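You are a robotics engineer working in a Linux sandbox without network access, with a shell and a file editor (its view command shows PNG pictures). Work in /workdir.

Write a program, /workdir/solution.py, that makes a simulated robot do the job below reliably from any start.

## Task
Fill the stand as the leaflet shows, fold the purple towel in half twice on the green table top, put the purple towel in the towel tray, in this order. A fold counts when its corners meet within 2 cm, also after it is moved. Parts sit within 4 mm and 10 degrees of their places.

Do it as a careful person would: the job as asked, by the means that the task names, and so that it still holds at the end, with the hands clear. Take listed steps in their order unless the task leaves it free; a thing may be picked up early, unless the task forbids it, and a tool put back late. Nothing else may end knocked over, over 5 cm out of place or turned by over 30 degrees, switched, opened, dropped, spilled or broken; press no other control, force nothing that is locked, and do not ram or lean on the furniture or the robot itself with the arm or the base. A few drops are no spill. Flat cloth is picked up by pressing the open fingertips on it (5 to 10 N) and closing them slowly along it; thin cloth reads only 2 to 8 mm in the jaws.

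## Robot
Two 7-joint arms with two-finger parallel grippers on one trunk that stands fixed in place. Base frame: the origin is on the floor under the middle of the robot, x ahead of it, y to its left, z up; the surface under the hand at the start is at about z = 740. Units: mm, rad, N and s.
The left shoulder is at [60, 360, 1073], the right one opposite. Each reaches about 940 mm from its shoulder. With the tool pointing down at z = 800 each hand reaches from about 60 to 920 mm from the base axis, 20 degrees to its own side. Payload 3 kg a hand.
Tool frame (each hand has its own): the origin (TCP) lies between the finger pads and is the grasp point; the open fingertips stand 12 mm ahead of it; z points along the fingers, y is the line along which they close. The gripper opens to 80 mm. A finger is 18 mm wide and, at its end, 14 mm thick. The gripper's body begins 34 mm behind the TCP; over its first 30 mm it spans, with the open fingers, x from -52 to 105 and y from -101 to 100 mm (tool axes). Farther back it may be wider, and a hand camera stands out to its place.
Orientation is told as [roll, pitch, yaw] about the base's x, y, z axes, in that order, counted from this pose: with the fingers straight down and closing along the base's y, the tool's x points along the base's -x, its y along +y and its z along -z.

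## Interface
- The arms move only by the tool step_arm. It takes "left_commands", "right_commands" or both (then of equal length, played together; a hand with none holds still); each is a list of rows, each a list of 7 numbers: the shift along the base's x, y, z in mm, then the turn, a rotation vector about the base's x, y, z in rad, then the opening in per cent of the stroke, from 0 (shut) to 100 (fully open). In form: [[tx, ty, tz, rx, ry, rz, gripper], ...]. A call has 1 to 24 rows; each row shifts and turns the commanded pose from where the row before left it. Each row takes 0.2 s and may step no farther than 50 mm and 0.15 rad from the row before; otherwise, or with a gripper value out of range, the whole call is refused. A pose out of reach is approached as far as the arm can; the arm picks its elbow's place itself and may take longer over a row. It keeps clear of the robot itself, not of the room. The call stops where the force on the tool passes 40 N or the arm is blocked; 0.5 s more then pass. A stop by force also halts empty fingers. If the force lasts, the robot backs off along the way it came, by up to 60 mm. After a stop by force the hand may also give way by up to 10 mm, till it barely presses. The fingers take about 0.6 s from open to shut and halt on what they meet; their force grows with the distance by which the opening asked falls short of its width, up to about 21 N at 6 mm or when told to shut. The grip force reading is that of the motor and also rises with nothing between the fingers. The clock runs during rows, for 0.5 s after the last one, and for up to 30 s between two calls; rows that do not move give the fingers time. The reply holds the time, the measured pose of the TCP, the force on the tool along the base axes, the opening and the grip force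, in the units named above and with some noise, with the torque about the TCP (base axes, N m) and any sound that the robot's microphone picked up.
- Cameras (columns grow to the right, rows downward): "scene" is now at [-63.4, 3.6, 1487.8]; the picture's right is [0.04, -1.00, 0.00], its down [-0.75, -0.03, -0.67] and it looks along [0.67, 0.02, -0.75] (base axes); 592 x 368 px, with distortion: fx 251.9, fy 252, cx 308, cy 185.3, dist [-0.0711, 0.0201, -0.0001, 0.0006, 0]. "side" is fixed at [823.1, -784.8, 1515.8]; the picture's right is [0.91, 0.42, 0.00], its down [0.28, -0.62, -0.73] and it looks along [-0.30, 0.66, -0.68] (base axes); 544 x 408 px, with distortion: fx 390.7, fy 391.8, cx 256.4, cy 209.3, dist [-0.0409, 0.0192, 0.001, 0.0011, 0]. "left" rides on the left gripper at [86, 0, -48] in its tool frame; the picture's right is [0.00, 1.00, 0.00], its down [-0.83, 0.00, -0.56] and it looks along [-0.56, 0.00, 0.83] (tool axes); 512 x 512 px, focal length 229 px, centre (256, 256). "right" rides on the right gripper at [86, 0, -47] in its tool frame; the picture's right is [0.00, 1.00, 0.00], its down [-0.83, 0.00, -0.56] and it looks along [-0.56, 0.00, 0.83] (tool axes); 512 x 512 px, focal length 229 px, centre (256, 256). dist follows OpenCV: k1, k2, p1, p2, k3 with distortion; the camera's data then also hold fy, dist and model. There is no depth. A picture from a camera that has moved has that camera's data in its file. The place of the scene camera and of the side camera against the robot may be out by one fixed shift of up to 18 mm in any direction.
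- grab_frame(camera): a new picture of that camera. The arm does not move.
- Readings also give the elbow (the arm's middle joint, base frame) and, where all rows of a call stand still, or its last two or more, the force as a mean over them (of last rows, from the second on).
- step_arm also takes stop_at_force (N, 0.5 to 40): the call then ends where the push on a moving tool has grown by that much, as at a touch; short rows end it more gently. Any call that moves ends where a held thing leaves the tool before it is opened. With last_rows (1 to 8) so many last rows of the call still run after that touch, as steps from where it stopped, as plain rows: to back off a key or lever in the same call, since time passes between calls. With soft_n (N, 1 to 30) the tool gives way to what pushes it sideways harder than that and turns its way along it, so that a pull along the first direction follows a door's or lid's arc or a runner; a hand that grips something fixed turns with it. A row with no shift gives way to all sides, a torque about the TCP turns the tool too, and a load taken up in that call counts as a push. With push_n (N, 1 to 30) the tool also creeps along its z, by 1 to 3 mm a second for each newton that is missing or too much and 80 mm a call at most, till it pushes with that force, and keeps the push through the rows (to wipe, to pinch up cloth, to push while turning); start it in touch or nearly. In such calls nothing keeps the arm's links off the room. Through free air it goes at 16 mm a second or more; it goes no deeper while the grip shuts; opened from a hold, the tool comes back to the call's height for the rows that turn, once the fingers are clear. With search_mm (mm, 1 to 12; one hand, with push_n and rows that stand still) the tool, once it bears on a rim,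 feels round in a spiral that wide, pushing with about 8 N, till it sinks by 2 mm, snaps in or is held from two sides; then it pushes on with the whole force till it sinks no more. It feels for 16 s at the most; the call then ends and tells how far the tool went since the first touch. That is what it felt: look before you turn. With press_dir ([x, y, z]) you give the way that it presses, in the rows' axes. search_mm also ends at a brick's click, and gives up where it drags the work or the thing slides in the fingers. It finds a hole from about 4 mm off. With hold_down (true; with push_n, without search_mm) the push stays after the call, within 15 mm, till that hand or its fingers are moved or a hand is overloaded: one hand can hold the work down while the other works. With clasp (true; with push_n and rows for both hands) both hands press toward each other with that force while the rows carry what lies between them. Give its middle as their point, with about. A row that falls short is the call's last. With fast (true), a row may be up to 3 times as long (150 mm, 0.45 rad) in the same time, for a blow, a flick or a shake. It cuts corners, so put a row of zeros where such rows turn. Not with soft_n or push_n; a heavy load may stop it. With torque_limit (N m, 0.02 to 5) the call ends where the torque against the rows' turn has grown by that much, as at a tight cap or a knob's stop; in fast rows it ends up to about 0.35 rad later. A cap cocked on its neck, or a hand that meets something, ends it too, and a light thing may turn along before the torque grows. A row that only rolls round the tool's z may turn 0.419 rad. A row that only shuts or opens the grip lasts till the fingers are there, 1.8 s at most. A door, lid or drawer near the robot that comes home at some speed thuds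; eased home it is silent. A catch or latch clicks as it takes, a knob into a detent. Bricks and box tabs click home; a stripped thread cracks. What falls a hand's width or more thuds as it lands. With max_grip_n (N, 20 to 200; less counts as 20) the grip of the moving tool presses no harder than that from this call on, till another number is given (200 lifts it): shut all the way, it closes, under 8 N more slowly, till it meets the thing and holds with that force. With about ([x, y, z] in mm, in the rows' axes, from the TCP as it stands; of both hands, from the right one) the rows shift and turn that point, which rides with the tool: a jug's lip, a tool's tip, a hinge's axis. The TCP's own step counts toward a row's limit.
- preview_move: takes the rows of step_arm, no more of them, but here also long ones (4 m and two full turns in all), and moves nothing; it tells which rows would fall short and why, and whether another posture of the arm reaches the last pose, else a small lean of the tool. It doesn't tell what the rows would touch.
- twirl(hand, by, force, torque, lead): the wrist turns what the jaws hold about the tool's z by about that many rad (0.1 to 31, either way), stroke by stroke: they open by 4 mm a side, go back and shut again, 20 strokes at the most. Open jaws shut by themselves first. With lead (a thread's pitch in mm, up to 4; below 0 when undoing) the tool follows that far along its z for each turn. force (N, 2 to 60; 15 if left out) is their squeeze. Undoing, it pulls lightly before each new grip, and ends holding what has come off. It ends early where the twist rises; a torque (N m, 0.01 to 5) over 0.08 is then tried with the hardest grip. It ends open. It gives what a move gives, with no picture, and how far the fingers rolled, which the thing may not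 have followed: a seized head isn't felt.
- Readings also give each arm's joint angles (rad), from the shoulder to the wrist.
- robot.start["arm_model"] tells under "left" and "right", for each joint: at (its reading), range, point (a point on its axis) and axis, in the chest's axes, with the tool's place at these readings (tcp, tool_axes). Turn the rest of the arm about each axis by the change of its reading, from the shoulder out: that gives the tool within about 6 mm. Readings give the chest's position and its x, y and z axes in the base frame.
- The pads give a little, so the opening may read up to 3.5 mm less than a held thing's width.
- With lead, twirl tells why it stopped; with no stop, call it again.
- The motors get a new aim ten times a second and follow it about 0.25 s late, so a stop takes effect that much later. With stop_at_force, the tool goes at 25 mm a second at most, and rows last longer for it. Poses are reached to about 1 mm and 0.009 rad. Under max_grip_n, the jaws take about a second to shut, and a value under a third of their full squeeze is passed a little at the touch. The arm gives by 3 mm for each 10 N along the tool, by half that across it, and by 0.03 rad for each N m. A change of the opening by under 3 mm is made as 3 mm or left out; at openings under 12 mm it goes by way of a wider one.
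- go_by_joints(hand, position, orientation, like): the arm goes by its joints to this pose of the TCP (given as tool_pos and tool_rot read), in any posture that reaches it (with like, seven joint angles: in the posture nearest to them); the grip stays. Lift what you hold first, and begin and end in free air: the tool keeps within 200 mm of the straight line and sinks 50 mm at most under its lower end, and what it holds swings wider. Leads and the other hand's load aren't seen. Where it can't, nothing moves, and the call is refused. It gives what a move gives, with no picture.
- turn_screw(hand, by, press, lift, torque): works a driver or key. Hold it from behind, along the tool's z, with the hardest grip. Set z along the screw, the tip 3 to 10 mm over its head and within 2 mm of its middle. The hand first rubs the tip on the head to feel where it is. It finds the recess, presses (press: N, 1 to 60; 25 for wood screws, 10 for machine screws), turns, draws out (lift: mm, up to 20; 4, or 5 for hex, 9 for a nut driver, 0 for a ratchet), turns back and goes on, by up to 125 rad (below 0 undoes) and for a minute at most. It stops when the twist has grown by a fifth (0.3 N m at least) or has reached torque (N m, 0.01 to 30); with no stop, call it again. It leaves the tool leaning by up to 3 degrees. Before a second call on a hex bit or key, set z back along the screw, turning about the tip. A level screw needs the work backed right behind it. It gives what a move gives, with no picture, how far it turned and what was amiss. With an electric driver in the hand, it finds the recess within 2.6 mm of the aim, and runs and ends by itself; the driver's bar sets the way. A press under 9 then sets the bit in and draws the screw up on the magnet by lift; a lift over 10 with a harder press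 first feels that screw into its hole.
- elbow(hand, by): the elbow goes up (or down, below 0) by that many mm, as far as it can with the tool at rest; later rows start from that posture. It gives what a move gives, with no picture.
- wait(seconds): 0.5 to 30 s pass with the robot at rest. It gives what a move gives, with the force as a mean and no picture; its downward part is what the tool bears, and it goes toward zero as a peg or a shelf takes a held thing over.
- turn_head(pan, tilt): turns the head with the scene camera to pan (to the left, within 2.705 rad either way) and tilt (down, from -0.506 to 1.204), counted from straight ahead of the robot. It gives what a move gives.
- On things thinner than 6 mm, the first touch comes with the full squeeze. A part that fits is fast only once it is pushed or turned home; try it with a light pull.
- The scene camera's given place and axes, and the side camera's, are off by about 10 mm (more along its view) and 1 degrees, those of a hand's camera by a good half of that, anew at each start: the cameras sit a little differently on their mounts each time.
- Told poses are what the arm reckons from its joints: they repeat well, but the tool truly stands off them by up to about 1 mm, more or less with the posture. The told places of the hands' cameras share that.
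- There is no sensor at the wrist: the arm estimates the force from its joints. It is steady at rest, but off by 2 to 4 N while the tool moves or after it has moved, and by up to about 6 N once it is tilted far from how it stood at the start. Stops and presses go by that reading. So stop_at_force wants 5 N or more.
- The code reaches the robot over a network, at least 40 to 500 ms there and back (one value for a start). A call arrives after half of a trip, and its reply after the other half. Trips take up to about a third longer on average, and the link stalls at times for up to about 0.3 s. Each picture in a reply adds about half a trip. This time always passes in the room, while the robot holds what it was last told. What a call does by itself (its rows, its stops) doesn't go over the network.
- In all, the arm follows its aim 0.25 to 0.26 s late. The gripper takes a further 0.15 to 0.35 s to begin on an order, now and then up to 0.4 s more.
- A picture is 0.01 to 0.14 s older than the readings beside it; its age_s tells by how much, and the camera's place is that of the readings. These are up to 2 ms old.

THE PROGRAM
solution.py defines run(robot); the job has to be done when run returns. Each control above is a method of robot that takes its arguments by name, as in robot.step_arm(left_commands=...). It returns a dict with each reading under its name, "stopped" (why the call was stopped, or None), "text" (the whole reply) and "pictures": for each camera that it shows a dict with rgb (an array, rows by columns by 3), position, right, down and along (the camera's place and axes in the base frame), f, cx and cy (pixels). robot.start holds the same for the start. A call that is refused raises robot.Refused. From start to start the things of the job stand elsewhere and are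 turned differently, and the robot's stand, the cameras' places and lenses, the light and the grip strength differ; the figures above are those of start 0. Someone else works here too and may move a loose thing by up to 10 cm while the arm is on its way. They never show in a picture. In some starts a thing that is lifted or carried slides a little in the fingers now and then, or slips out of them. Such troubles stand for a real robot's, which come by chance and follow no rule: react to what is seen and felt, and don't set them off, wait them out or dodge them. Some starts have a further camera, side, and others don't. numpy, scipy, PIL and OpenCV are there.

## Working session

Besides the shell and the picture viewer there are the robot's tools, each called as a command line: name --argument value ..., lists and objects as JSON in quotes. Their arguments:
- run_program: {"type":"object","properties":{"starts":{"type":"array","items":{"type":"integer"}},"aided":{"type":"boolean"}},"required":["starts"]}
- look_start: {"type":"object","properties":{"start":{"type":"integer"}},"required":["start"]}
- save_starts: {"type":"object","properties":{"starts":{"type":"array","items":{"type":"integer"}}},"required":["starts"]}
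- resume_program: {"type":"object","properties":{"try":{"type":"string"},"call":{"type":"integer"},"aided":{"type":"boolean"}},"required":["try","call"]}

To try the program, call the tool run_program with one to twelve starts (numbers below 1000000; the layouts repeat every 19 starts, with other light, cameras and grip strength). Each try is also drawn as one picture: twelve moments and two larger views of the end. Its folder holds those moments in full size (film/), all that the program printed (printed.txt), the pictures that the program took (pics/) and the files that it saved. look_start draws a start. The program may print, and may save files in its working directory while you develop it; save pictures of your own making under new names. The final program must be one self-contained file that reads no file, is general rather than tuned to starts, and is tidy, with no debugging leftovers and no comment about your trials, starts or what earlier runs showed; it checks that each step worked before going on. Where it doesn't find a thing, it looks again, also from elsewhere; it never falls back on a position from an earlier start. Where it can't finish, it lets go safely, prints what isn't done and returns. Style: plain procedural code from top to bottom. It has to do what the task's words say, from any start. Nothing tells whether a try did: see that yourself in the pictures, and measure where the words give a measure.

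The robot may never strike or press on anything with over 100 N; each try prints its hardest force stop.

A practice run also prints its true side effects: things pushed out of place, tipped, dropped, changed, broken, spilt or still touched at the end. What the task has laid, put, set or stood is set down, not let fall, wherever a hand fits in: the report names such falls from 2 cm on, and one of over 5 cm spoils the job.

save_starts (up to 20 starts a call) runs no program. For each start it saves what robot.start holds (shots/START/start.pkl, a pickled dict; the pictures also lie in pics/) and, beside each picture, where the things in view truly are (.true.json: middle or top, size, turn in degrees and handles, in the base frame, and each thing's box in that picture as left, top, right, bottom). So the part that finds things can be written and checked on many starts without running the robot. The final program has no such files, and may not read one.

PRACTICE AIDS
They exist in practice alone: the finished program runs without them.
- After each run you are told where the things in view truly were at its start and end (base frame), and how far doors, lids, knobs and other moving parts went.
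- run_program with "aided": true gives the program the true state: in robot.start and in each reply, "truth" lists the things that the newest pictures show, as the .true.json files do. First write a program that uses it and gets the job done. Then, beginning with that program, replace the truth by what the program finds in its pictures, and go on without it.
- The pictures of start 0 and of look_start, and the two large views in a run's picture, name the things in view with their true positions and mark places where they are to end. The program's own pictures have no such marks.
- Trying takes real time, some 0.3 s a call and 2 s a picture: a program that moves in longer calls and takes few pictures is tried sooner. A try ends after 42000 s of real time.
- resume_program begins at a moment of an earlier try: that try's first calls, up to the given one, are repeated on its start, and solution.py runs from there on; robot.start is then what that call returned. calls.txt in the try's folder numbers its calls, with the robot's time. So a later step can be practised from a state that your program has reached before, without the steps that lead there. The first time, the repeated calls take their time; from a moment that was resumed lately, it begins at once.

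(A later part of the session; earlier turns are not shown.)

```bash
cd /workdir && ls && wc -l src/*.py && cat build.sh && cat src/p1_move.py
```

```text
build.sh
cal1.py
col.py
dv.py
ev.py
fe.py
full.py
fv.sh
lg.sh
lib0.py
m1.py
mkstate.py
mont.py
off.py
pics
pv.py
runs
seq.py
shots
sl.sh
solution.py
src
src_old
start0
t1.py
t2.py
t3.py
t4.py
t5.py
t6.py
t7.py
t8.py
t9.py
tv.py
tw.py
v
  100 src/dev.py
   69 src/exp.py
  219 src/p1_move.py
  335 src/p2_see.py
  408 src/p3_stand.py
  377 src/p4_spread.py
  153 src/p5_fold.py
   25 src/p9_run.py
   14 src/state.py
 1700 total
#!/bin/sh
cd /workdir; cat src/p[0-9]*.py "$@" > solution.py; python3 -c "import ast;ast.parse(open('solution.py').read())" && python3 -c "import solution" && wc -l solution.py
"""Fill the guest stand, fold the purple towel twice and lay it in the towel tray.

Lengths are in mm and angles in rad, in the robot's base frame. A tool pose is
[x, y, z, yaw, pitch, roll]; the place of a thing on the table is [x, y, yaw].
"""
from itertools import permutations
from types import SimpleNamespace

import cv2
import numpy as np
from scipy.ndimage import binary_dilation, binary_fill_holes, gaussian_filter1d, map_coordinates, minimum_filter1d
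from scipy.optimize import least_squares
from scipy.spatial.transform import Rotation

TABLE = 740.0
HANDS = ("left", "right")
SIDE = {"left": 1, "right": -1}
OTHER = {"left": "right", "right": "left"}
TOOL_DOWN = np.diag([-1.0, 1.0, -1.0])
CAMERA_IN_TOOL = np.array([86.0, 0.0, -48.0])
STROKE = 80.0
TRAVEL = TABLE + 135


class Unfinished(Exception):
    """A step could not be done."""


# ---------------------------------------------------------------- geometry

def unit(vector):
    return vector / max(np.linalg.norm(vector), 1e-9)


def heading(angle):
    return np.array([np.cos(angle), np.sin(angle)])


def bearing(vector):
    return float(np.arctan2(vector[1], vector[0]))


def near_angle(angle, reference, period=2 * np.pi):
    """The angle, shifted by whole periods to lie nearest to the reference."""
    return reference + (angle - reference + period / 2) % period - period / 2


def turned(points, yaw):
    """Points (2-D or 3-D) turned about the vertical."""
    points = np.array(points, float)
    cos, sin = np.cos(yaw), np.sin(yaw)
    points[..., :2] = points[..., :2] @ np.array([[cos, sin], [-sin, cos]])
    return points


def placed(points, place):
    """Points of a thing's own frame, in the base frame when it stands at the place."""
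    points = turned(points, place[2])
    points[..., :2] += place[:2]
    return points


def at_height(points, z):
    points = np.asarray(points, float)
    return np.concatenate([points, np.full(points.shape[:-1] + (1,), z)], axis=-1)


def lattice(*axes):
    return np.stack(np.meshgrid(*axes, indexing="ij"), axis=-1).reshape(-1, len(axes)).astype(float)


def pose_at(xy, z, yaw, pitch=0.0, roll=0.0):
    return np.array([xy[0], xy[1], z, yaw, pitch, roll], float)


def raised(pose, by):
    return pose + np.array([0, 0, by, 0, 0, 0])


def shifted(pose, by):
    return pose + np.r_[by, 0, 0, 0, 0]


def at_level(pose, z):
    return raised(pose, z - pose[2])


def tool_axes(pose):
    return Rotation.from_euler("xyz", pose[[5, 4, 3]]).as_matrix() @ TOOL_DOWN


# ---------------------------------------------------------------- the arms

def shoulder(hand):
    return np.array([60.0, 360.0 * SIDE[hand], 1073.0])


def middle_yaw(hand, xy):
    """The tool's yaw with the last joint in the middle of its range."""
    return bearing(xy[:2] - shoulder(hand)[:2]) - SIDE[hand] * np.pi / 4


def wrist_yaw(hand, xy, yaw):
    return near_angle(yaw, middle_yaw(hand, xy))


def reach_margin(hand, pose):
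    """How far the wrist is from being stretched out or folded up; below 0 is out of reach."""
    along = tool_axes(pose)[:, 2]
    back = shoulder(hand) - (pose[:3] - 207 * along)
    distance = np.hypot(back @ along, np.linalg.norm(back - (back @ along) * along) - 88)
    return min(712 - distance, distance - 215)


def tool_pose(bot, hand):
    roll, pitch, yaw = bot.reply[hand + "_tool_rot"]
    last_joint = bot.reply[hand + "_joint angles"][6]
    position = np.array(bot.reply[hand + "_tool_pos"], float)
    expected = middle_yaw(hand, position) + SIDE[hand] * (last_joint + np.pi / 4)
    return np.r_[position, near_angle(yaw, expected), pitch, roll]


def finger_gap(bot, hand):
    return bot.reply[hand + "_finger_gap"]


def rows_along(start, poses, openings):
    """The rows of step_arm that lead from the start through the poses."""
    rows = []
    for pose, opening in zip(poses, openings):
        turn = Rotation.from_matrix(tool_axes(pose) @ tool_axes(start).T).as_rotvec()
        rows.append([float(v) for v in (*(pose[:3] - start[:3]), *turn, 100 * opening / STROKE)])
        start = pose
    return rows


def send(bot, rows, **options):
    """Play each hand's rows; tells whether all of them ran."""
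    count = len(next(iter(rows.values())))
    for hand in rows:
        bot.opening[hand] = rows[hand][-1][6] * STROKE / 100
    for first in range(0, count, 24):
        commands = {hand + "_commands": rows[hand][first:first + 24] for hand in rows}
        bot.reply = bot.robot.step_arm(**commands, **options)
        if bot.reply["stopped"]:
            return False
    return True


def move(bot, ways, step=45.0, opening=None, **options):
    """Lead each hand in `ways` through its pose or poses, starting and ending gently."""
    ways = {hand: np.vstack([tool_pose(bot, hand), way]) for hand, way in ways.items()}
    legs = np.max([np.maximum(np.linalg.norm(np.diff(way[:, :3], axis=0), axis=1) / step,
                              np.linalg.norm(np.diff(way[:, 3:], axis=0), axis=1) / 0.125)
                   for way in ways.values()], axis=0)
    marks = np.r_[0, np.cumsum(legs + 1e-6)]
    if marks[-1] > 2.1:
        speeds = np.r_[0.35, 0.7, np.ones(int(np.ceil(marks[-1] - 2.1))), 0.7, 0.35]
    else:
        speeds = np.ones(int(np.ceil(marks[-1])))
    times = np.cumsum(speeds) / speeds.sum() * marks[-1]
    rows = {}
    for hand, way in ways.items():
        poses = np.array([np.interp(times, marks, column) for column in way.T]).T
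        gap = bot.opening[hand] if opening is None else opening
        rows[hand] = rows_along(way[0], poses, [gap] * len(poses))
    return send(bot, rows, **options)


def set_fingers(bot, hands, openings, **options):
    rows = [[0.0] * 6 + [100 * float(opening) / STROKE] for opening in openings]
    return send(bot, {hand: rows for hand in hands}, **options)


def arrived(bot, hand, pose, within=4.0):
    now = tool_pose(bot, hand)
    return np.linalg.norm(now[:3] - pose[:3]) < within and np.abs(now[3:] - pose[3:]).max() < 0.05


def can_follow(bot, ways):
    """Asks the robot whether the hands can go through their poses from where they are."""
    commands = {}
    for hand, way in ways.items():
        way = np.vstack([tool_pose(bot, hand), way])
        poses = [a + (b - a) * share for a, b in zip(way, way[1:]) for share in (0.34, 0.67, 1.0)]
        commands[hand + "_commands"] = rows_along(way[0], poses, [bot.opening[hand]] * len(poses))
    try:
        return "fall short" not in bot.robot.preview_move(**commands)["text"]
    except bot.robot.Refused:
        return False


def rest_pose(hand):
    return pose_at((360, 540 * SIDE[hand]), 1090, 0.0)


def travel(bot, goals, level=TRAVEL, opening=None):
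    """Take empty hands up, across and down to their goals; a hand in the other's way goes first."""
    for hand in goals if len(goals) == 2 else ():
        if SIDE[hand] * (tool_pose(bot, hand)[1] - goals[OTHER[hand]][1]) < 200:
            travel(bot, {hand: at_level(goals[hand], max(goals[hand][2], level))}, level, opening)
    ways = {}
    for hand, goal in goals.items():
        now = tool_pose(bot, hand)
        ways[hand] = [at_level(now, max(now[2], level)), at_level(goal, max(goal[2], level)), goal]
    move(bot, ways, opening=opening)
    for hand, goal in goals.items():
        if not arrived(bot, hand, goal):
            move(bot, {hand: ways[hand][1:]})
    return all(arrived(bot, hand, goal) for hand, goal in goals.items())


def park(bot, hands):
    """Take empty hands out of the way."""
    goals = {hand: rest_pose(hand) for hand in hands if not arrived(bot, hand, rest_pose(hand))}
    if goals:
        travel(bot, goals)
```

```bash
cd /workdir && cat src/p2_see.py
```

```text
# ---------------------------------------------------------------- pictures

# A pixel's tone is log(red / green), log(blue / green) and log(green), counted from the table's.
GREEN, WHITE, WOOD, PINK, PURPLE, ORANGE, YELLOW, BLUE, GREY = (1 << bit for bit in range(9))
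PALETTE = {GREEN: (0.0, 0.0), WHITE: (0.17, 0.07), WOOD: (0.38, -0.30), PINK: (0.45, 0.15),
           PURPLE: (0.45, 0.48), ORANGE: (0.74, -0.64), YELLOW: (0.29, -0.90), BLUE: (-0.32, 0.48)}
ANY = 511
# Mixes of red, green and blue that grow across an edge.
BRIGHTER, DARKER, LESS_RED, LESS_PALE = (0.6, 0.4, 0.0), (-0.7, -0.3, 0.0), (-1.0, 1.0, 0.0), (0.0, -0.5, -0.5)


def read_picture(bot, hand, picture):
    rgb = cv2.GaussianBlur(np.asarray(picture["rgb"], np.float32), (0, 0), 0.7)
    logs = np.log(rgb + 6)
    tone = np.dstack([logs[..., 0] - logs[..., 1], logs[..., 2] - logs[..., 1], logs[..., 1]])
    sparse = tone[::4, ::4].reshape(-1, 3)
    green = sparse[(sparse[:, 0] < 0) & (sparse[:, 0] - sparse[:, 1] < 0.3) & (sparse[:, 1] < -0.05)
                   & (sparse[:, 0] + sparse[:, 1] < -0.24) & (sparse[:, 2] > 3.8)]
    if len(green) > 600:
        bot.table_tone[hand] = np.median(green, axis=0)
    tone -= bot.table_tone[hand]
    distances = [(tone[..., 0] - a) ** 2 + (tone[..., 1] - b) ** 2 for a, b in PALETTE.values()]
    colour = np.array(list(PALETTE), np.uint16)[np.argmin(distances, axis=0)]
    colour[(colour == WHITE) & (tone[..., 2] < -0.35)] = GREY
    pose, half_gap = tool_pose(bot, hand), finger_gap(bot, hand) / 2
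    own_outline = np.array([(12, half_gap, 15), (-10, half_gap - 3, 12), (25, 0, -34)]) @ tool_axes(pose).T + pose[:3]
    view = SimpleNamespace(hand=hand, rgb=rgb, tone=tone, colour=colour, focal=float(picture["f"]),
                           centre=np.array([picture["cx"], picture["cy"]], float) - 0.5, own_outline=own_outline,
                           told_origin=np.array(picture["position"], float),
                           told_axes=np.array([picture[k] for k in ("right", "down", "along")], float))
    return correct_view(view, bot.mount_error[hand])


def correct_view(view, error):
    """Apply the mount error of the camera: a shift in mm and a turn in mrad, in its own axes."""
    view.origin = view.told_origin + error[:3] @ view.told_axes
    view.axes = Rotation.from_rotvec(error[3:] / 1000).as_matrix() @ view.told_axes
    return view


def look(bot, hand):
    return read_picture(bot, hand, bot.robot.grab_frame(camera=hand)["pictures"][hand])


def project(view, points):
    local = (points - view.origin) @ view.axes.T
    return view.focal * local[..., :2] / np.maximum(local[..., 2:], 1e-3) + view.centre


def in_sight(view, pixels):
    """Which pixels lie in the picture, clear of the hand's own fingers and body."""
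    fingertip, pad, body = project(view, view.own_outline)
    aside = np.abs(pixels[..., 0] - view.centre[0])
    last_row = np.where(aside < pad[0] - view.centre[0] - abs(body[0] - view.centre[0]),
                        min(body[1], 2 * view.centre[1] - 1), fingertip[1] - 4)
    return (aside < view.centre[0] - 1) & (pixels[..., 1] >= 1) & (pixels[..., 1] <= last_row)


def colours_at(view, points):
    """The colour seen toward each point; 0 where the point is not in sight."""
    pixels = project(view, points)
    seen = in_sight(view, pixels)
    index = np.where(seen[..., None], pixels + 0.5, 0).astype(int)
    return view.colour[index[..., 1], index[..., 0]] * seen


def table_points(view, z=TABLE):
    """For each pixel, the x and y at which its ray comes down to this height."""
    rows, columns = np.indices(view.colour.shape)
    rays = at_height((np.dstack([columns, rows]) - view.centre) / view.focal, 1.0) @ view.axes
    return view.origin[:2] + rays[..., :2] * (z - view.origin[2]) / np.minimum(rays[..., 2:], -1e-3)


def viewpoint(target, yaw, pitch, distance, right=0.0, down=-0.2):
    """The tool pose whose camera has the target at this distance and place in the picture."""
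    pose = pose_at((0, 0), 0, yaw, pitch)
    ray = unit(np.array([-0.56 - 0.83 * down, right, 0.83 - 0.56 * down]))
    pose[:3] = target - tool_axes(pose) @ (CAMERA_IN_TOOL + distance * ray)
    return pose


# ---------------------------------------------------------------- shapes of the things

def circle(radius, z, count, centre=(0, 0)):
    """Points of a level circle and their outward normals."""
    normals = at_height(heading(np.arange(count) * 2 * np.pi / count).T, 0)
    return at_height(centre, TABLE + z) + radius * normals, normals


def rectangle(x0, x1, y0, y1, z, count, sides=range(4)):
    """Points on the sides of a level rectangle and their outward normals."""
    corners = np.array([(x1, y0), (x1, y1), (x0, y1), (x0, y0), (x1, y0)], float)
    shares = np.linspace(0.12, 0.88, count)[:, None]
    points = [corners[i] + shares * (corners[i + 1] - corners[i]) for i in sides]
    normals = [np.tile(heading(i * np.pi / 2), (count, 1)) for i in sides]
    return at_height(np.vstack(points), TABLE + z), at_height(np.vstack(normals), 0)


def facing_up(points):
    points = np.atleast_2d(np.array(points, float))
    return points, np.tile([0.0, 0.0, 1.0], (len(points), 1))


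def surface(patches, turns=0.0):
    """A thing's look: points, normals and the colours they may show, and the turns to try."""
    return SimpleNamespace(points=np.vstack([p for (p, _), _ in patches]),
                           normals=np.vstack([n for (_, n), _ in patches]),
                           colours=np.concatenate([[c] * len(p) for (p, _), c in patches]).astype(np.uint16),
                           turns=np.atleast_1d(turns))


def outline(inner=(), outer=()):
    """A thing's edges: points, normals and the mix that grows outward across each.

    An outer edge counts only where the wall under it is hidden.
    """
    pieces = [*inner, *outer]
    points = np.vstack([p for (p, _), _ in pieces])
    return SimpleNamespace(points=points, normals=np.vstack([n for (_, n), _ in pieces]),
                           mixes=np.vstack([[mix] * len(p) for (p, _), mix in pieces]),
                           inner=np.arange(len(points)) < sum(len(p) for (p, _), _ in inner))


def column(radius, height):
    """Points all over an upright cylinder."""
    return np.vstack([circle(radius, z, int(radius) + 4)[0] for z in np.arange(height, 0, -14)])


ALL_ROUND = np.arange(-np.pi, np.pi, np.pi / 24)
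HALF_ROUND = ALL_ROUND[12:36]
STAND_TOP = TABLE + 22
STAND_FLOOR = TABLE + 6
BEAKER_HOLE = (0.0, 63.5)
BOTTLE_HOLES = {ORANGE: (-43.0, -6.5), BLUE: (0.0, -6.5), YELLOW: (43.0, -6.5)}
SOAP_DISH = (0.0, -65.3)

STAND = SimpleNamespace(
    name="stand",
    look=surface([(facing_up(lattice([0, -56, -28, 28, 56], [22, 30], [STAND_TOP])), WOOD),
                  (facing_up(lattice([-56, -38, 38, 56], [50, 70, 90], [STAND_TOP])), WOOD),
                  (facing_up(lattice([-56, -20, 20, 56], [-55, -72, -90], [STAND_FLOOR])), WOOD | PINK),
                  (facing_up(circle(5, 17, 8, BOTTLE_HOLES[BLUE])[0]), BLUE | GREY | WHITE),
                  (facing_up(rectangle(-76, 76, -109, 109, 12, 7)[0]), ANY - WOOD)], ALL_ROUND),
    edges=outline(inner=[(circle(25.7, 22, 36, BEAKER_HOLE), BRIGHTER),
                         *((circle(14.4, 22, 20, hole), BRIGHTER) for hole in BOTTLE_HOLES.values()),
                         (rectangle(-34.4, 34.4, -88.8, -41.7, 14, 8), BRIGHTER)],
                  outer=[(rectangle(-64, 64, -34, 97.5, 22, 16, range(3)), LESS_RED)]),
    hull=np.vstack([lattice(np.linspace(-64, 64, 12), np.linspace(-34, 98, 12), [STAND_TOP]),
                    rectangle(-38, 38, -92, -38, 14, 9)[0], rectangle(-64, 64, -98, -34, 6, 12)[0]]))

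TRAY_FLOOR = TABLE + 4
TRAY = SimpleNamespace(
    name="tray",
    look=surface([(facing_up(lattice([0, -60, 60], [0, -100, 100], [TRAY_FLOOR])), WHITE | GREY | PURPLE),
                  (facing_up(rectangle(-100, 100, -140, 140, 15, 8)[0]), WHITE | GREY),
                  (facing_up(rectangle(-122, 122, -162, 162, 15, 8)[0]), GREEN | PURPLE)], HALF_ROUND),
    edges=outline(outer=[(rectangle(-110, 110, -150, 150, 25, 30), DARKER)]),
    hull=np.vstack([rectangle(-110, 110, -150, 150, 25, 20)[0], lattice([-108, 108], [-148, 148], [TABLE + 25])]))


def on_leaflet(across, up):
    """Points of the leaning leaflet, from the middle of its lower edge."""
    spots = lattice(across, up)
    return np.c_[0.47 * spots[:, 1], spots[:, 0], TABLE + 0.88 * spots[:, 1]]


LEAFLET = SimpleNamespace(
    name="leaflet",
    look=surface([(facing_up(on_leaflet(np.linspace(-200, 200, 20), [7])), WHITE),
                  (facing_up(on_leaflet([-202, 202], [20, 40, 70, 100, 140, 180, 230, 280])), WHITE),
                  (facing_up(lattice([-8], np.linspace(-200, 200, 20), [TABLE])), GREEN),
                  (facing_up(lattice([0, 5, 10], [-220, 220], [TABLE])), GREEN)], np.linspace(-0.5, 0.5, 11)),
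    hull=np.vstack([on_leaflet(np.linspace(-212, 212, 29), np.linspace(0, 302, 21)),
                    lattice(np.linspace(0, 195, 14), [-212, 212], [TABLE + 5])]))


def round_part(name, hint, upright, lying, edges, hull, width, grip_height, seat):
    """A part that stands on a round foot. When it lies, its top points along its x."""
    height, radius = hull[:, 2].max() - TABLE, width / 2
    laid_hull = np.c_[hull[:, 2] - TABLE - height / 2, hull[:, 1], TABLE + radius - hull[:, 0]]
    return SimpleNamespace(
        name=name, hint=hint, seat=seat,
        upright=SimpleNamespace(look=upright, edges=edges, hull=hull, height=height, grip_height=grip_height,
                                holds=[(0.0, 0.0, width)]),
        lying=SimpleNamespace(look=lying, edges=None, hull=laid_hull, height=width, grip_height=radius + 3.5,
                              holds=[(np.pi, height / 2 - grip_height, width), (0.0, 0.0, width)]))


def bottle(name, colour):
    cap = np.vstack([[0, 0, TABLE + 76], circle(5.5, 76, 8)[0]])
    hint = surface([(facing_up(circle(10, z, 6)[0]), colour) for z in (6, 13, 52)])
    upright = surface([(facing_up(cap), WHITE), (facing_up(circle(12, 56, 12)[0]), colour),
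                       (circle(13.3, 8, 12), colour), (circle(13.3, 34, 8), WHITE | GREY),
                       (facing_up(circle(17, 76, 8)[0]), ANY - WHITE)])
    lying = surface([(facing_up(lattice([-6, 4, -14, 28, 35], [0, -5, 5], [TABLE + 23])), WHITE | GREY),
                     (facing_up(lattice([-35, -28, -22, 14, 18], [0, -8, 8], [TABLE + 24])), colour),
                     (facing_up(rectangle(-43, 43, -18, 18, 13, 4)[0]), ANY - colour - WHITE)], ALL_ROUND)
    return round_part(name, hint, upright, lying, outline(outer=[(circle(9, 76, 28), LESS_PALE)]),
                      np.vstack([column(13.5, 60), circle(9, 76, 12)[0]]), 27.0, 50.0, BOTTLE_HOLES[colour])


def beaker():
    hint = surface([(facing_up(circle(radius, 35, 10)[0]), WHITE | GREY) for radius in (14, 21)])
    upright = surface([(facing_up(circle(24.2, 75, 20)[0]), WHITE), (facing_up(circle(9, 75, 8)[0]), GREY | GREEN),
                       (facing_up(circle(15, 75, 8)[0]), GREY | WHITE), (circle(25, 40, 8), WHITE | GREY),
                       (facing_up(circle(33, 75, 16)[0]), GREEN | GREY | PURPLE | WOOD)])
    lying = surface([(facing_up(lattice([0, -17, 17, -34, 34], [0, -15, 15], [TABLE + 46])), WHITE),
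                     (facing_up(rectangle(-42, 42, -30, 30, 35, 5)[0]), GREEN | PURPLE | WOOD)], HALF_ROUND)
    edges = outline(inner=[(circle(22.8, 75, 36), BRIGHTER)], outer=[(circle(26.2, 75, 36), DARKER)])
    return round_part("beaker", hint, upright, lying, edges, column(25.7, 75), 51.0, 56.0, BEAKER_HOLE)


def soap():
    look = surface([(facing_up(lattice([0, -27, 27], [0, -16, 16], [TABLE + 22])), PINK),
                    (facing_up(rectangle(-28, 28, -17, 17, 22, 4)[0]), PINK),
                    (facing_up(rectangle(-39, 39, -28, 28, 11, 4)[0]), ANY - PINK)], HALF_ROUND)
    holds = [(turn, offset, 64.0) for turn in (np.pi / 2, -np.pi / 2) for offset in (0.0, -7.0)]
    upright = SimpleNamespace(look=look, edges=outline(outer=[(rectangle(-32, 32, -21, 21, 18, 12), LESS_RED)]),
                              hull=lattice(np.linspace(-32, 32, 7), np.linspace(-21, 21, 5), [TABLE + 22]),
                              height=22.0, grip_height=23.0, holds=holds + [(0.0, 0.0, 42.0), (np.pi, 0.0, 42.0)])
    return SimpleNamespace(name="soap", hint=surface([(facing_up(circle(14, 20, 12)[0]), PINK)]), seat=SOAP_DISH,
                           upright=upright, lying=None)


def leaflet_parts():
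    """The parts, in the order of the leaflet's steps."""
    return [beaker(), bottle("shampoo", ORANGE), bottle("bath foam", BLUE), bottle("lotion", YELLOW), soap()]


# ---------------------------------------------------------------- finding things

def likeness(views, shape, spots, yaw, lift=0.0):
    """For each spot, the share of the shape's points in sight that show their colour there."""
    normals = turned(shape.normals, yaw)
    points = turned(shape.points, yaw)[None] + at_height(spots, lift)[:, None]
    hits, seen = np.zeros(len(spots)), np.zeros(len(spots))
    for view in views:
        colours = colours_at(view, points)
        colours[np.einsum("spk,pk->sp", view.origin - points, normals) <= 0] = 0
        hits += np.count_nonzero(colours & shape.colours, axis=1)
        seen += np.count_nonzero(colours, axis=1)
    return hits / np.maximum(seen, 0.6 * len(shape.points))


def find(views, shape, spots, spacing, lift=0.0):
    """The place among the spots where the shape fits the views best, and its likeness."""
    if len(shape.turns) > 1:
        middles = at_height(spots, shape.points[0, 2] + lift)
        spots = spots[np.any([colours_at(view, middles) > GREEN for view in views], axis=0)]
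    if not len(spots):
        return np.zeros(3), 0.0
    scores = np.array([likeness(views, shape, spots, yaw, lift) for yaw in shape.turns])
    turn, spot = np.unravel_index(scores.argmax(), scores.shape)
    steps = np.linspace(-1.5, 1.5, 9)
    turns = shape.turns[turn] + (steps * 0.09 if len(shape.turns) > 1 else np.zeros(1))
    spots = spots[spot] + lattice(steps * spacing, steps * spacing)
    scores = np.array([likeness(views, shape, spots, yaw, lift) for yaw in turns])
    turn, spot = np.nonzero(scores >= scores.max() - 0.02)
    return np.r_[spots[spot].mean(axis=0), turns[turn].mean()], scores.max()


def spots_round(xy, reach, spacing):
    steps = np.arange(-reach, reach + 1, spacing)
    return np.asarray(xy[:2]) + lattice(steps, steps)


def trace_edges(view, edges, place, reach, lift=0.0):
    """Where the edges show in the view: which were found, their pixels and normals there."""
    points = placed(edges.points, place) + [0, 0, lift]
    normals = turned(edges.normals, place[2])
    pixels = project(view, points)
    along = project(view, points + np.cross(normals, [0, 0, 1])) - pixels
    across = along[:, ::-1] * [-1, 1] / np.linalg.norm(along, axis=1, keepdims=True)
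    across *= np.sign(np.sum((project(view, points + normals) - pixels) * across, axis=1, keepdims=True))
    offsets = np.arange(-reach - 1, reach + 1.01, 0.5)
    probes = pixels[:, None] + across[:, None] * offsets[:, None]
    values = sum(map_coordinates(view.rgb[..., k], [probes[..., 1], probes[..., 0]], order=1, mode="nearest")
                 * edges.mixes[:, k:k + 1] for k in range(3))
    slope = values[:, 2:] - values[:, :-2]
    peak = np.argmax(slope[:, 1:-1], axis=1) + 1
    before, best, after = (slope[np.arange(len(peak)), peak + k] for k in (-1, 0, 1))
    shift = offsets[peak + 1] + np.clip((before - after) / np.minimum(before - 2 * best + after, -1e-6), -2, 2) / 4
    wall_hidden = np.sum((view.origin - points) * normals, axis=1) < 0
    found = (best > 3) & in_sight(view, pixels) & (edges.inner | wall_hidden)
    return found, (pixels + across * shift[:, None])[found], across[found]


def edge_errors(view, edges, place, lift, traced):
    found, pixels, across = traced
    return np.sum((project(view, placed(edges.points[found], place) + [0, 0, lift]) - pixels) * across, axis=1)


def fit_edges(view, edges, place, lift=0.0, loose_height=False):
    """The place refined on the edges in the view, the height shift, and the share of edges that agree."""
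    guess = np.r_[place, lift]
    stiffness = np.array([0.01, 0.01, 0.5, 0.02 if loose_height else 100.0])
    for reach in (9, 6, 3, 2):
        traced = trace_edges(view, edges, guess[:3], reach, guess[3])
        if traced[0].sum() < 12:
            return place, lift, 0.0
        start = np.r_[guess[:3], lift]
        guess = least_squares(lambda v: np.r_[edge_errors(view, edges, v[:3], v[3], traced), (v - start) * stiffness],
                              guess, loss="cauchy", f_scale=reach / 5, x_scale=[1, 1, 0.01, 1]).x
    agree = np.abs(edge_errors(view, edges, guess[:3], guess[3], traced)) < 0.85
    return guess[:3], guess[3], agree.sum() / len(edges.points)


def calibrate(bot, views, thing):
    """Find how a hand's camera truly sits, from its views of a thing; tells whether that worked."""
    def errors(values):
        misses = [edge_errors(correct_view(view, values[4:]), thing.edges, values[:3], values[3], edges)
                  for view, edges in traced]
        return np.concatenate(misses + [values[4:] * (0.06, 0.06, 0.02, 0.03, 0.03, 0.03), values[3:4]])

    values = np.r_[thing.place, np.zeros(7)]
    for lifts, reach in (((0, -10, 10, -20, 20), 32), ((0,), 8)):
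        traced = []
        for view in views:
            rough = [(*find([view], thing.look, spots_round(values, reach, 8), 6, lift), lift) for lift in lifts]
            place, _, lift = max(rough, key=lambda found: found[1])
            place, lift, agree = fit_edges(view, thing.edges, place, lift, loose_height=True)
            place[2] = near_angle(place[2], thing.place[2], np.pi)
            if agree > 0.3:
                traced.append((view, trace_edges(view, thing.edges, place, 2, lift)))
        if len(traced) < 4:
            return False
        values = least_squares(errors, values, loss="soft_l1", f_scale=0.5).x
        values = least_squares(errors, values, loss="cauchy", f_scale=0.4).x
        views = [correct_view(view, values[4:]) for view in views]
    if np.median(np.abs(errors(values))) > 0.35:
        return False
    thing.place, bot.mount_error[views[0].hand] = values[:3], values[4:]
    return True
```

```bash
cd /workdir && cat src/p3_stand.py
```

```text
# ---------------------------------------------------------------- the table and what is on it

SURVEYS = (((380, 330), (560, 210)), ((340, 480), (480, 300), (640, 200)), ((420, 220), (600, 400)))


def survey(bot, spots):
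    """Pictures of the whole table, from both hands."""
    views = []
    for x, y in spots:
        travel(bot, {hand: pose_at((x, y * SIDE[hand]), 1130, 0.0, 0.15) for hand in HANDS}, opening=STROKE)
        views += [look(bot, hand) for hand in HANDS]
    return views


def find_table(views):
    """The lowest and highest x and y of the green top."""
    xs, ys = np.arange(100, 1100, 8), np.arange(-1000, 1000, 8)
    spots = at_height(lattice(xs, ys), TABLE)
    green = np.any([colours_at(view, spots) == GREEN for view in views], axis=0).reshape(len(xs), len(ys))
    green = cv2.morphologyEx(green.astype(np.uint8), cv2.MORPH_OPEN, np.ones((5, 5), np.uint8))
    top = spots[largest_patch(green).ravel(), :2]
    return np.percentile(top, [0.1, 99.9], axis=0) if len(top) else None


def largest_patch(mask):
    count, labels, stats, _ = cv2.connectedComponentsWithStats(mask.astype(np.uint8))
    return labels == 1 + np.argmax(stats[1:, cv2.CC_STAT_AREA]) if count > 1 else labels > 0


def inside(spots, place, half_x, half_y):
    """Which spots lie in a rectangle about the place."""
    return np.all(np.abs(turned(spots - place[:2], -place[2])) < (half_x, half_y), axis=-1)


def table_spots(scene, spacing, margin=0.0):
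    (x0, y0), (x1, y1) = scene.table
    return lattice(np.arange(x0 + margin, x1 - margin, spacing), np.arange(y0 + margin, y1 - margin, spacing))


def open_spots(scene, spacing, margin=0.0):
    """Spots of the table off the stand, the tray and the leaflet."""
    spots = table_spots(scene, spacing, margin)
    behind_edge = placed([150, 0], scene.leaflet.place)
    return spots[~(inside(spots, scene.stand.place, 64 + margin, 98 + margin)
                   | inside(spots, scene.tray.place, 110 + margin, 150 + margin)
                   | inside(spots, np.r_[behind_edge, scene.leaflet.place[2]], 150 + margin, 210 + margin))]


def find_furnishings(scene, views):
    """Note where the table, the stand, the tray and the leaflet are; tells whether all were seen."""
    scene.table = find_table(views)
    if scene.table is None:
        return False
    spots = table_spots(scene, 10)
    for thing, least, size in ((scene.tray, 0.75, (130, 170)), (scene.stand, 0.7, (70, 100)),
                               (scene.leaflet, 0.7, (0, 0))):
        thing.place, score = find(views, thing.look, spots, 10)
        if score < least:
            return False
        spots = spots[~inside(spots, thing.place, *size)]
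    return True


def find_loose_parts(scene, views):
    """Note roughly where the parts are that aren't in the stand yet."""
    for view in views:
        points = table_points(view)
        view.colour[np.any((points < scene.table[0] + 12) | (points > scene.table[1] - 12), axis=-1)] = 0
        for thing in (scene.leaflet, scene.tray):
            hull = placed(thing.hull, thing.place)
            pixels = project(view, hull[(hull - view.origin) @ view.axes[2] > 50])
            if len(pixels):
                cv2.fillConvexPoly(view.colour, cv2.convexHull(pixels.astype(np.int32)), 0)
    spots = open_spots(scene, 6, 10)
    for part in scene.parts:
        if not part.seated:
            place, score = find(views, part.hint, spots, 6)
            part.place = place if score > 0.1 else None
    spots = at_height(open_spots(scene, 12), TABLE + 20)
    colours = np.array([colours_at(view, spots) for view in views])
    scene.towel = spots[2 * np.sum(colours == PURPLE, axis=0) > np.count_nonzero(colours, axis=0)]


def obstacles(scene, *without):
    """Points on the things that a hand has to keep clear of."""
    hulls = [(thing, thing.hull) for thing in (scene.stand, scene.tray, scene.leaflet)]
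    hulls += [(part, part.stance.hull + [0, 0, SEAT_DEPTH * part.seated]) for part in scene.parts]
    return np.vstack([placed(hull, thing.place) for thing, hull in hulls
                      if thing.place is not None and not any(thing is other for other in without)])


def clearance(pose, gap, points):
    """The least distance of the hand from the points; below 0 where they meet."""
    local = (points - pose[:3]) @ tool_axes(pose)
    local[:, 1] = np.abs(local[:, 1])
    boxes = np.array([[(-9, gap / 2, -6), (9, gap / 2 + 16, 12)], [(-11, gap / 2, -34), (11, gap / 2 + 25, -6)],
                      [(-26, -103, -110), (26, 103, -34)], [(-54, -19, -100), (110, 19, -42)],
                      [(-46, -98, -156), (46, 98, -100)], [(-70, -70, -280), (70, 70, -150)]])
    beyond = np.maximum(boxes[:, :1] - local, local - boxes[:, 1:])
    return (np.linalg.norm(np.maximum(beyond, 0), axis=2) + np.minimum(beyond.max(axis=2), 0)).min(initial=np.inf)


def can_take(hand, pose):
    """Whether the pose lies within the hand's reach and the turn of its wrist."""
    return reach_margin(hand, pose) > 0 and abs(pose[3] - middle_yaw(hand, pose)) < 2.6


def calibration_poses(scene, hand, thing, distance):
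    """Free poses from which the hand's camera sees the thing in many ways."""
    target, points = at_height(thing.place[:2], STAND_TOP), obstacles(scene)
    poses = []
    for turn, pitch, nearer in ((1.7, 0.4, 0.92), (0.8, 0.0, 1.0), (0.0, 0.55, 0.83), (-0.8, 0.0, 1.0),
                                (-1.6, 0.55, 0.72), (-2.3, 0.1, 1.0)):
        yaw = middle_yaw(hand, target) + SIDE[hand] * turn
        tries = [viewpoint(target, yaw, pitch * share, distance * (1 + (nearer - 1) * share))
                 for share in (1.0, 0.6, 0.3)]
        poses += [pose for pose in tries if can_take(hand, pose) and clearance(pose, STROKE, points) > 35
                  and pose[2] > TRAVEL - 10][:1]
    return poses


def calibrate_cameras(bot, scene):
    """Calibrate the left camera on the stand and the right one on the tray."""
    targets = {"left": (scene.stand, 240), "right": (scene.tray, 340)}
    poses = {hand: calibration_poses(scene, hand, *target) for hand, target in targets.items()}
    views = {hand: [] for hand in targets}
    while any(poses.values()):
        goals = {hand: poses[hand].pop() for hand in poses if poses[hand]}
        travel(bot, goals, level=TABLE + 190)
        for hand in goals:
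            views[hand].append(look(bot, hand))
    return all([calibrate(bot, views[hand], thing) for hand, (thing, _) in targets.items()])


def look_round(bot, scene):
    """Find everything on the table and calibrate the cameras."""
    for spots in SURVEYS:
        views = survey(bot, spots)
        if find_furnishings(scene, views):
            if calibrate_cameras(bot, scene):
                views = [correct_view(view, bot.mount_error[view.hand]) for view in views]
                scene.table = find_table(views)
                scene.leaflet.place = find(views, LEAFLET.look, spots_round(scene.leaflet.place, 30, 5), 5)[0]
                find_loose_parts(scene, views)
                return
    raise Unfinished("the stand, the tray and the leaflet were not all found")


# ---------------------------------------------------------------- filling the stand

SEAT_DEPTH = STAND_FLOOR - TABLE
CARRY_LIFT = 96.0
LEANS = (0.0, 0.14, -0.14, 0.28, -0.28, 0.52, -0.52)
STAND_UP_LEAN = -0.35


def seat_of(scene, part):
    return np.r_[placed(part.seat, scene.stand.place), scene.stand.place[2]]


def note_place(scene, thing, place):
    """Note a thing's new place; the parts in the stand go with it."""
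    thing.place = place
    for part in scene.parts:
        if part.seated:
            part.place = seat_of(scene, part)


def is_round(part):
    return len(part.stance.look.turns) == 1


def rate_holds(place, turns, grip, gap, points):
    """The poses of the hand with this grip on a part at the place, turned in these ways, the best first.

    A grip is the hand's turn against the part, its lean, its offset and its height over the table.
    """
    grip_turn, lean, offset, height = grip
    points = points[np.linalg.norm(points[:, :2] - place[:2], axis=1) < 330]
    holds = []
    for turn in turns:
        yaw = wrist_yaw("left", place, place[2] + turn + grip_turn)
        pose = pose_at(place[:2] + offset * heading(yaw), TABLE + height, yaw, lean)
        if can_take("left", pose) and can_take("left", raised(pose, CARRY_LIFT)):
            room = clearance(pose, gap, points)
            worth = min(room, 8) + 0.2 * min(room, 20) - 0.5 * abs(yaw - middle_yaw("left", pose))
            if room > 2:
                holds.append(SimpleNamespace(worth=worth, pose=pose, place=place + [0, 0, turn]))
    return sorted(holds, key=lambda hold: -hold.worth)


def free_spot(scene, part):
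    """An open place in easy reach of the left hand, turned so that the part is easy to take there."""
    spots = open_spots(scene, 20, 60)
    spots = spots[np.abs(np.linalg.norm(spots - shoulder("left")[:2], axis=1) - 480) < 140]
    points = np.vstack([obstacles(scene, part)[::3], scene.towel])[:, :2]
    room = np.linalg.norm(spots[:, None] - points, axis=2).min(axis=1)
    spot = spots[np.argmax(np.minimum(room, 120) - 0.05 * np.linalg.norm(spots - part.place[:2], axis=1))]
    return np.r_[spot, middle_yaw("left", spot) - part.stance.holds[0][0]]


def plan_moves(scene, part, aim):
    """Ways to "seat" the part, to "stand" it up or to "shift" it to a free spot, the best first."""
    stance, any_turn = part.stance, ALL_ROUND[::2]
    at_pick = np.vstack([obstacles(scene, part), scene.towel])
    at_goal = obstacles(scene, part, scene.stand) if aim == "seat" else at_pick
    goal = seat_of(scene, part) if aim == "seat" else free_spot(scene, part)
    goal_turns = (any_turn if is_round(part) or aim == "stand" else
                  (0.0, np.pi) if aim == "seat" else np.linspace(-1.3, 1.3, 9))
    plans = []
    for turn, offset, width in stance.holds[:1] if aim == "stand" else stance.holds:
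        for lean in (STAND_UP_LEAN,) if aim == "stand" else LEANS:
            height = stance.grip_height + 3 * abs(np.sin(lean))
            grip = (turn, lean, offset, height)
            goal_grip = {"seat": (turn, lean, offset, height + SEAT_DEPTH), "shift": grip,
                         "stand": (turn, lean + np.pi / 2, 0.0, part.upright.grip_height)}[aim]
            picks = rate_holds(part.place, any_turn if is_round(part) else (0.0,), grip,
                               min(width + 24, STROKE), at_pick)
            puts = rate_holds(goal, goal_turns, goal_grip, width + 8, at_goal) if picks else []
            plans += [SimpleNamespace(aim=aim, pick=picks[0].pose, put=put.pose, place=put.place, grip=grip, width=width,
                                      worth=picks[0].worth + put.worth - 12 * abs(lean) - 0.1 * abs(offset))
                      for put in (puts[::3] if aim == "stand" else puts[:1])]
    return sorted(plans, key=lambda plan: -plan.worth)


def choose_move(bot, scene, part):
    """The best move toward the part's seat that the arm can follow."""
    for aim in ("seat" if part.stance is part.upright else "stand", "shift"):
        for plan in plan_moves(scene, part, aim)[:8]:
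            over_pick, over_put = raised(plan.pick, CARRY_LIFT), raised(plan.put, CARRY_LIFT)
            if can_follow(bot, {"left": [over_pick, plan.pick, over_pick, over_put, plan.put]}):
                return plan
    raise Unfinished(f"the {part.name} is out of reach")


def camera_over(target, pose, height):
    """The pose shifted so that the camera is this high straight above the target."""
    return np.r_[target + [0, 0, height] - tool_axes(pose) @ CAMERA_IN_TOOL, pose[3:]]


def measure_part(view, part):
    """Note how and exactly where the part is, near where it was last seen; tells whether it is there."""
    lift = SEAT_DEPTH * part.seated
    for stance in (part.upright,) if part.seated or not part.lying else (part.upright, part.lying):
        place, score = find([view], stance.look, spots_round(part.place, 45, 3), 3, lift)
        if stance.edges:
            place, _, agree = fit_edges(view, stance.edges, place, lift)
            score = score if agree > 0.35 else 0.0
        if score > (0.68 if stance is part.upright else 0.86):
            part.stance, part.place = stance, place
            return True
    return False


def inspect_part(bot, scene, part):
    """Look at the part from straight above and measure it; tells whether it is there."""
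    for _ in range(2):
        target = at_height(part.place[:2], TABLE + part.upright.height + SEAT_DEPTH * part.seated)
        points, now = obstacles(scene), tool_pose(bot, "left")[3]
        poses = [camera_over(target, pose_at(target, 0, wrist_yaw("left", target, now + turn), pitch), 135)
                 for pitch in (0.0, 0.3) for turn in (0, 0.6, -0.6, 1.2, -1.2, 2.0, -2.0, 3.0)]
        poses = [at_level(pose, max(pose[2], TRAVEL - 25)) for pose in poses]
        poses = [pose for pose in poses if can_take("left", pose) and clearance(pose, STROKE, points) > 15]
        if not (poses and travel(bot, {"left": poses[0]}, opening=STROKE) and measure_part(look(bot, "left"), part)):
            return False
        if np.linalg.norm(part.place[:2] - target[:2]) < 15:
            break
    return True


def locate_part(bot, scene, part):
    """Find the part anew and measure it."""
    for spots in ((), *SURVEYS):
        if spots:
            find_loose_parts(scene, survey(bot, spots))
            park(bot, ["right"])
        if part.place is not None and inspect_part(bot, scene, part):
            return
    raise Unfinished(f"the {part.name} was not found")


def settle(bot, hand, pose):
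    """Bring the hand to the pose as exactly as it goes."""
    for _ in range(2):
        if not arrived(bot, hand, pose, 0.7):
            move(bot, {hand: pose})


def holds(bot, plan):
    return abs(finger_gap(bot, "left") - plan.width + 1.5) < 5


def let_go(bot, plan):
    set_fingers(bot, ["left"], [plan.width + 8] * 2)
    pose = tool_pose(bot, "left")
    move(bot, {"left": at_level(pose, max(pose[2], TRAVEL))}, step=30)


def pick_part(bot, part, plan):
    """Take the part, if it still is where it was measured, and lift it."""
    above = at_level(plan.pick, TABLE + part.stance.height + 25)
    if not travel(bot, {"left": above}, opening=min(plan.width + 24, STROKE)):
        return False
    scores = likeness([look(bot, "left")], part.stance.look, spots_round(part.place, 21, 3), part.place[2])
    if scores[len(scores) // 2] < max(0.5, 0.7 * scores.max()):
        return False
    if move(bot, {"left": plan.pick}, stop_at_force=9):
        settle(bot, "left", plan.pick)
        set_fingers(bot, ["left"], [plan.width + 4, 0], max_grip_n=20)
        if holds(bot, plan):
            move(bot, {"left": raised(plan.pick, CARRY_LIFT)}, step=30)
    if not holds(bot, plan) or bot.opening["left"]:
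        let_go(bot, plan)
        return False
    return True


def measure_stand(bot, scene, pose):
    """Look at the stand with the hand turned and raised as in the pose; tells whether it is there."""
    over = at_level(camera_over(at_height(scene.stand.place[:2], STAND_TOP), pose, 0), pose[2])
    over[:2] -= 45 * heading(pose[3])
    points = obstacles(scene)
    for share in (1.0, 0.7, 0.4, 0.0):
        goal = pose + share * (over - pose)
        if can_take("left", goal) and clearance(goal, STROKE, points) > 10:
            break
    move(bot, {"left": goal}, step=30)
    view = look(bot, "left")
    for reach in (0, 130):
        place = find([view], STAND.look, spots_round(scene.stand.place, reach, 8), 8)[0] if reach else scene.stand.place
        place, _, agree = fit_edges(view, STAND.edges, place)
        if agree > 0.25:
            note_place(scene, scene.stand, place)
            return True
    return False


def insert_part(bot, scene, plan):
    """Carry the held part to its seat and set it in; tells whether it went down into it."""
    planned_for = scene.stand.place
    if not (measure_stand(bot, scene, raised(plan.put, CARRY_LIFT - SEAT_DEPTH)) and holds(bot, plan)):
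        return False
    home = plan.put + [0, 0, 0, near_angle(scene.stand.place[2] - planned_for[2], 0.0), 0, 0]
    home[:2] = placed(turned(plan.put[:2] - planned_for[:2], -planned_for[2]), scene.stand.place)
    over_rim = raised(home, STAND_TOP - STAND_FLOOR + 17)
    move(bot, {"left": [raised(home, CARRY_LIFT - SEAT_DEPTH), over_rim]}, step=25)
    if not holds(bot, plan):
        return False
    settle(bot, "left", over_rim)
    move(bot, {"left": raised(home, -1)}, step=4, stop_at_force=6)
    if holds(bot, plan) and tool_pose(bot, "left")[2] > home[2] + 4:
        send(bot, {"left": [[0.0] * 7] * 4}, push_n=7, search_mm=5)
    return tool_pose(bot, "left")[2] < home[2] + 11


def set_down(bot, plan, pose):
    """Carry the held part to the pose on the table and leave it there."""
    now = tool_pose(bot, "left")
    level = max(now[2], pose[2] + CARRY_LIFT)
    if move(bot, {"left": [at_level(now, level), at_level(pose, level), raised(pose, 25)]}, step=25):
        move(bot, {"left": raised(pose, -4)}, step=5, stop_at_force=6)
    let_go(bot, plan)


def sits_in_stand(bot, scene, part):
    """Look whether the part sits in its place; before a second look the stand is measured anew."""
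    for again in (False, True):
        if again:
            measure_stand(bot, scene, at_level(tool_pose(bot, "left"), TABLE + 150))
        part.place, part.stance, part.seated = seat_of(scene, part), part.upright, True
        if inspect_part(bot, scene, part) and np.linalg.norm(part.place[:2] - seat_of(scene, part)[:2]) < 4:
            return True
    part.seated = False
    return False


def seat_part(bot, scene, part):
    """Put one part in its place in the stand and see that it sits there."""
    for _ in range(8):
        locate_part(bot, scene, part)
        plan = choose_move(bot, scene, part)
        if not pick_part(bot, part, plan):
            continue
        if plan.aim != "seat":
            set_down(bot, plan, plan.put)
            part.place = plan.place
        elif insert_part(bot, scene, plan):
            let_go(bot, plan)
            if sits_in_stand(bot, scene, part):
                return
        elif holds(bot, plan):
            aside = rate_holds(free_spot(scene, part), ALL_ROUND, plan.grip, plan.width + 8, obstacles(scene, part))
            set_down(bot, plan, aside[0].pose if aside else plan.pick)
            part.place = aside[0].place if aside else part.place
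        else:
            let_go(bot, plan)
            part.place = None
    raise Unfinished(f"the {part.name} is not in the stand")


def fill_stand(bot, scene):
    """Seat the parts in their order; those seated before are looked at once more."""
    park(bot, ["right"])
    for part in scene.parts:
        if not (part.seated and sits_in_stand(bot, scene, part)):
            seat_part(bot, scene, part)
```

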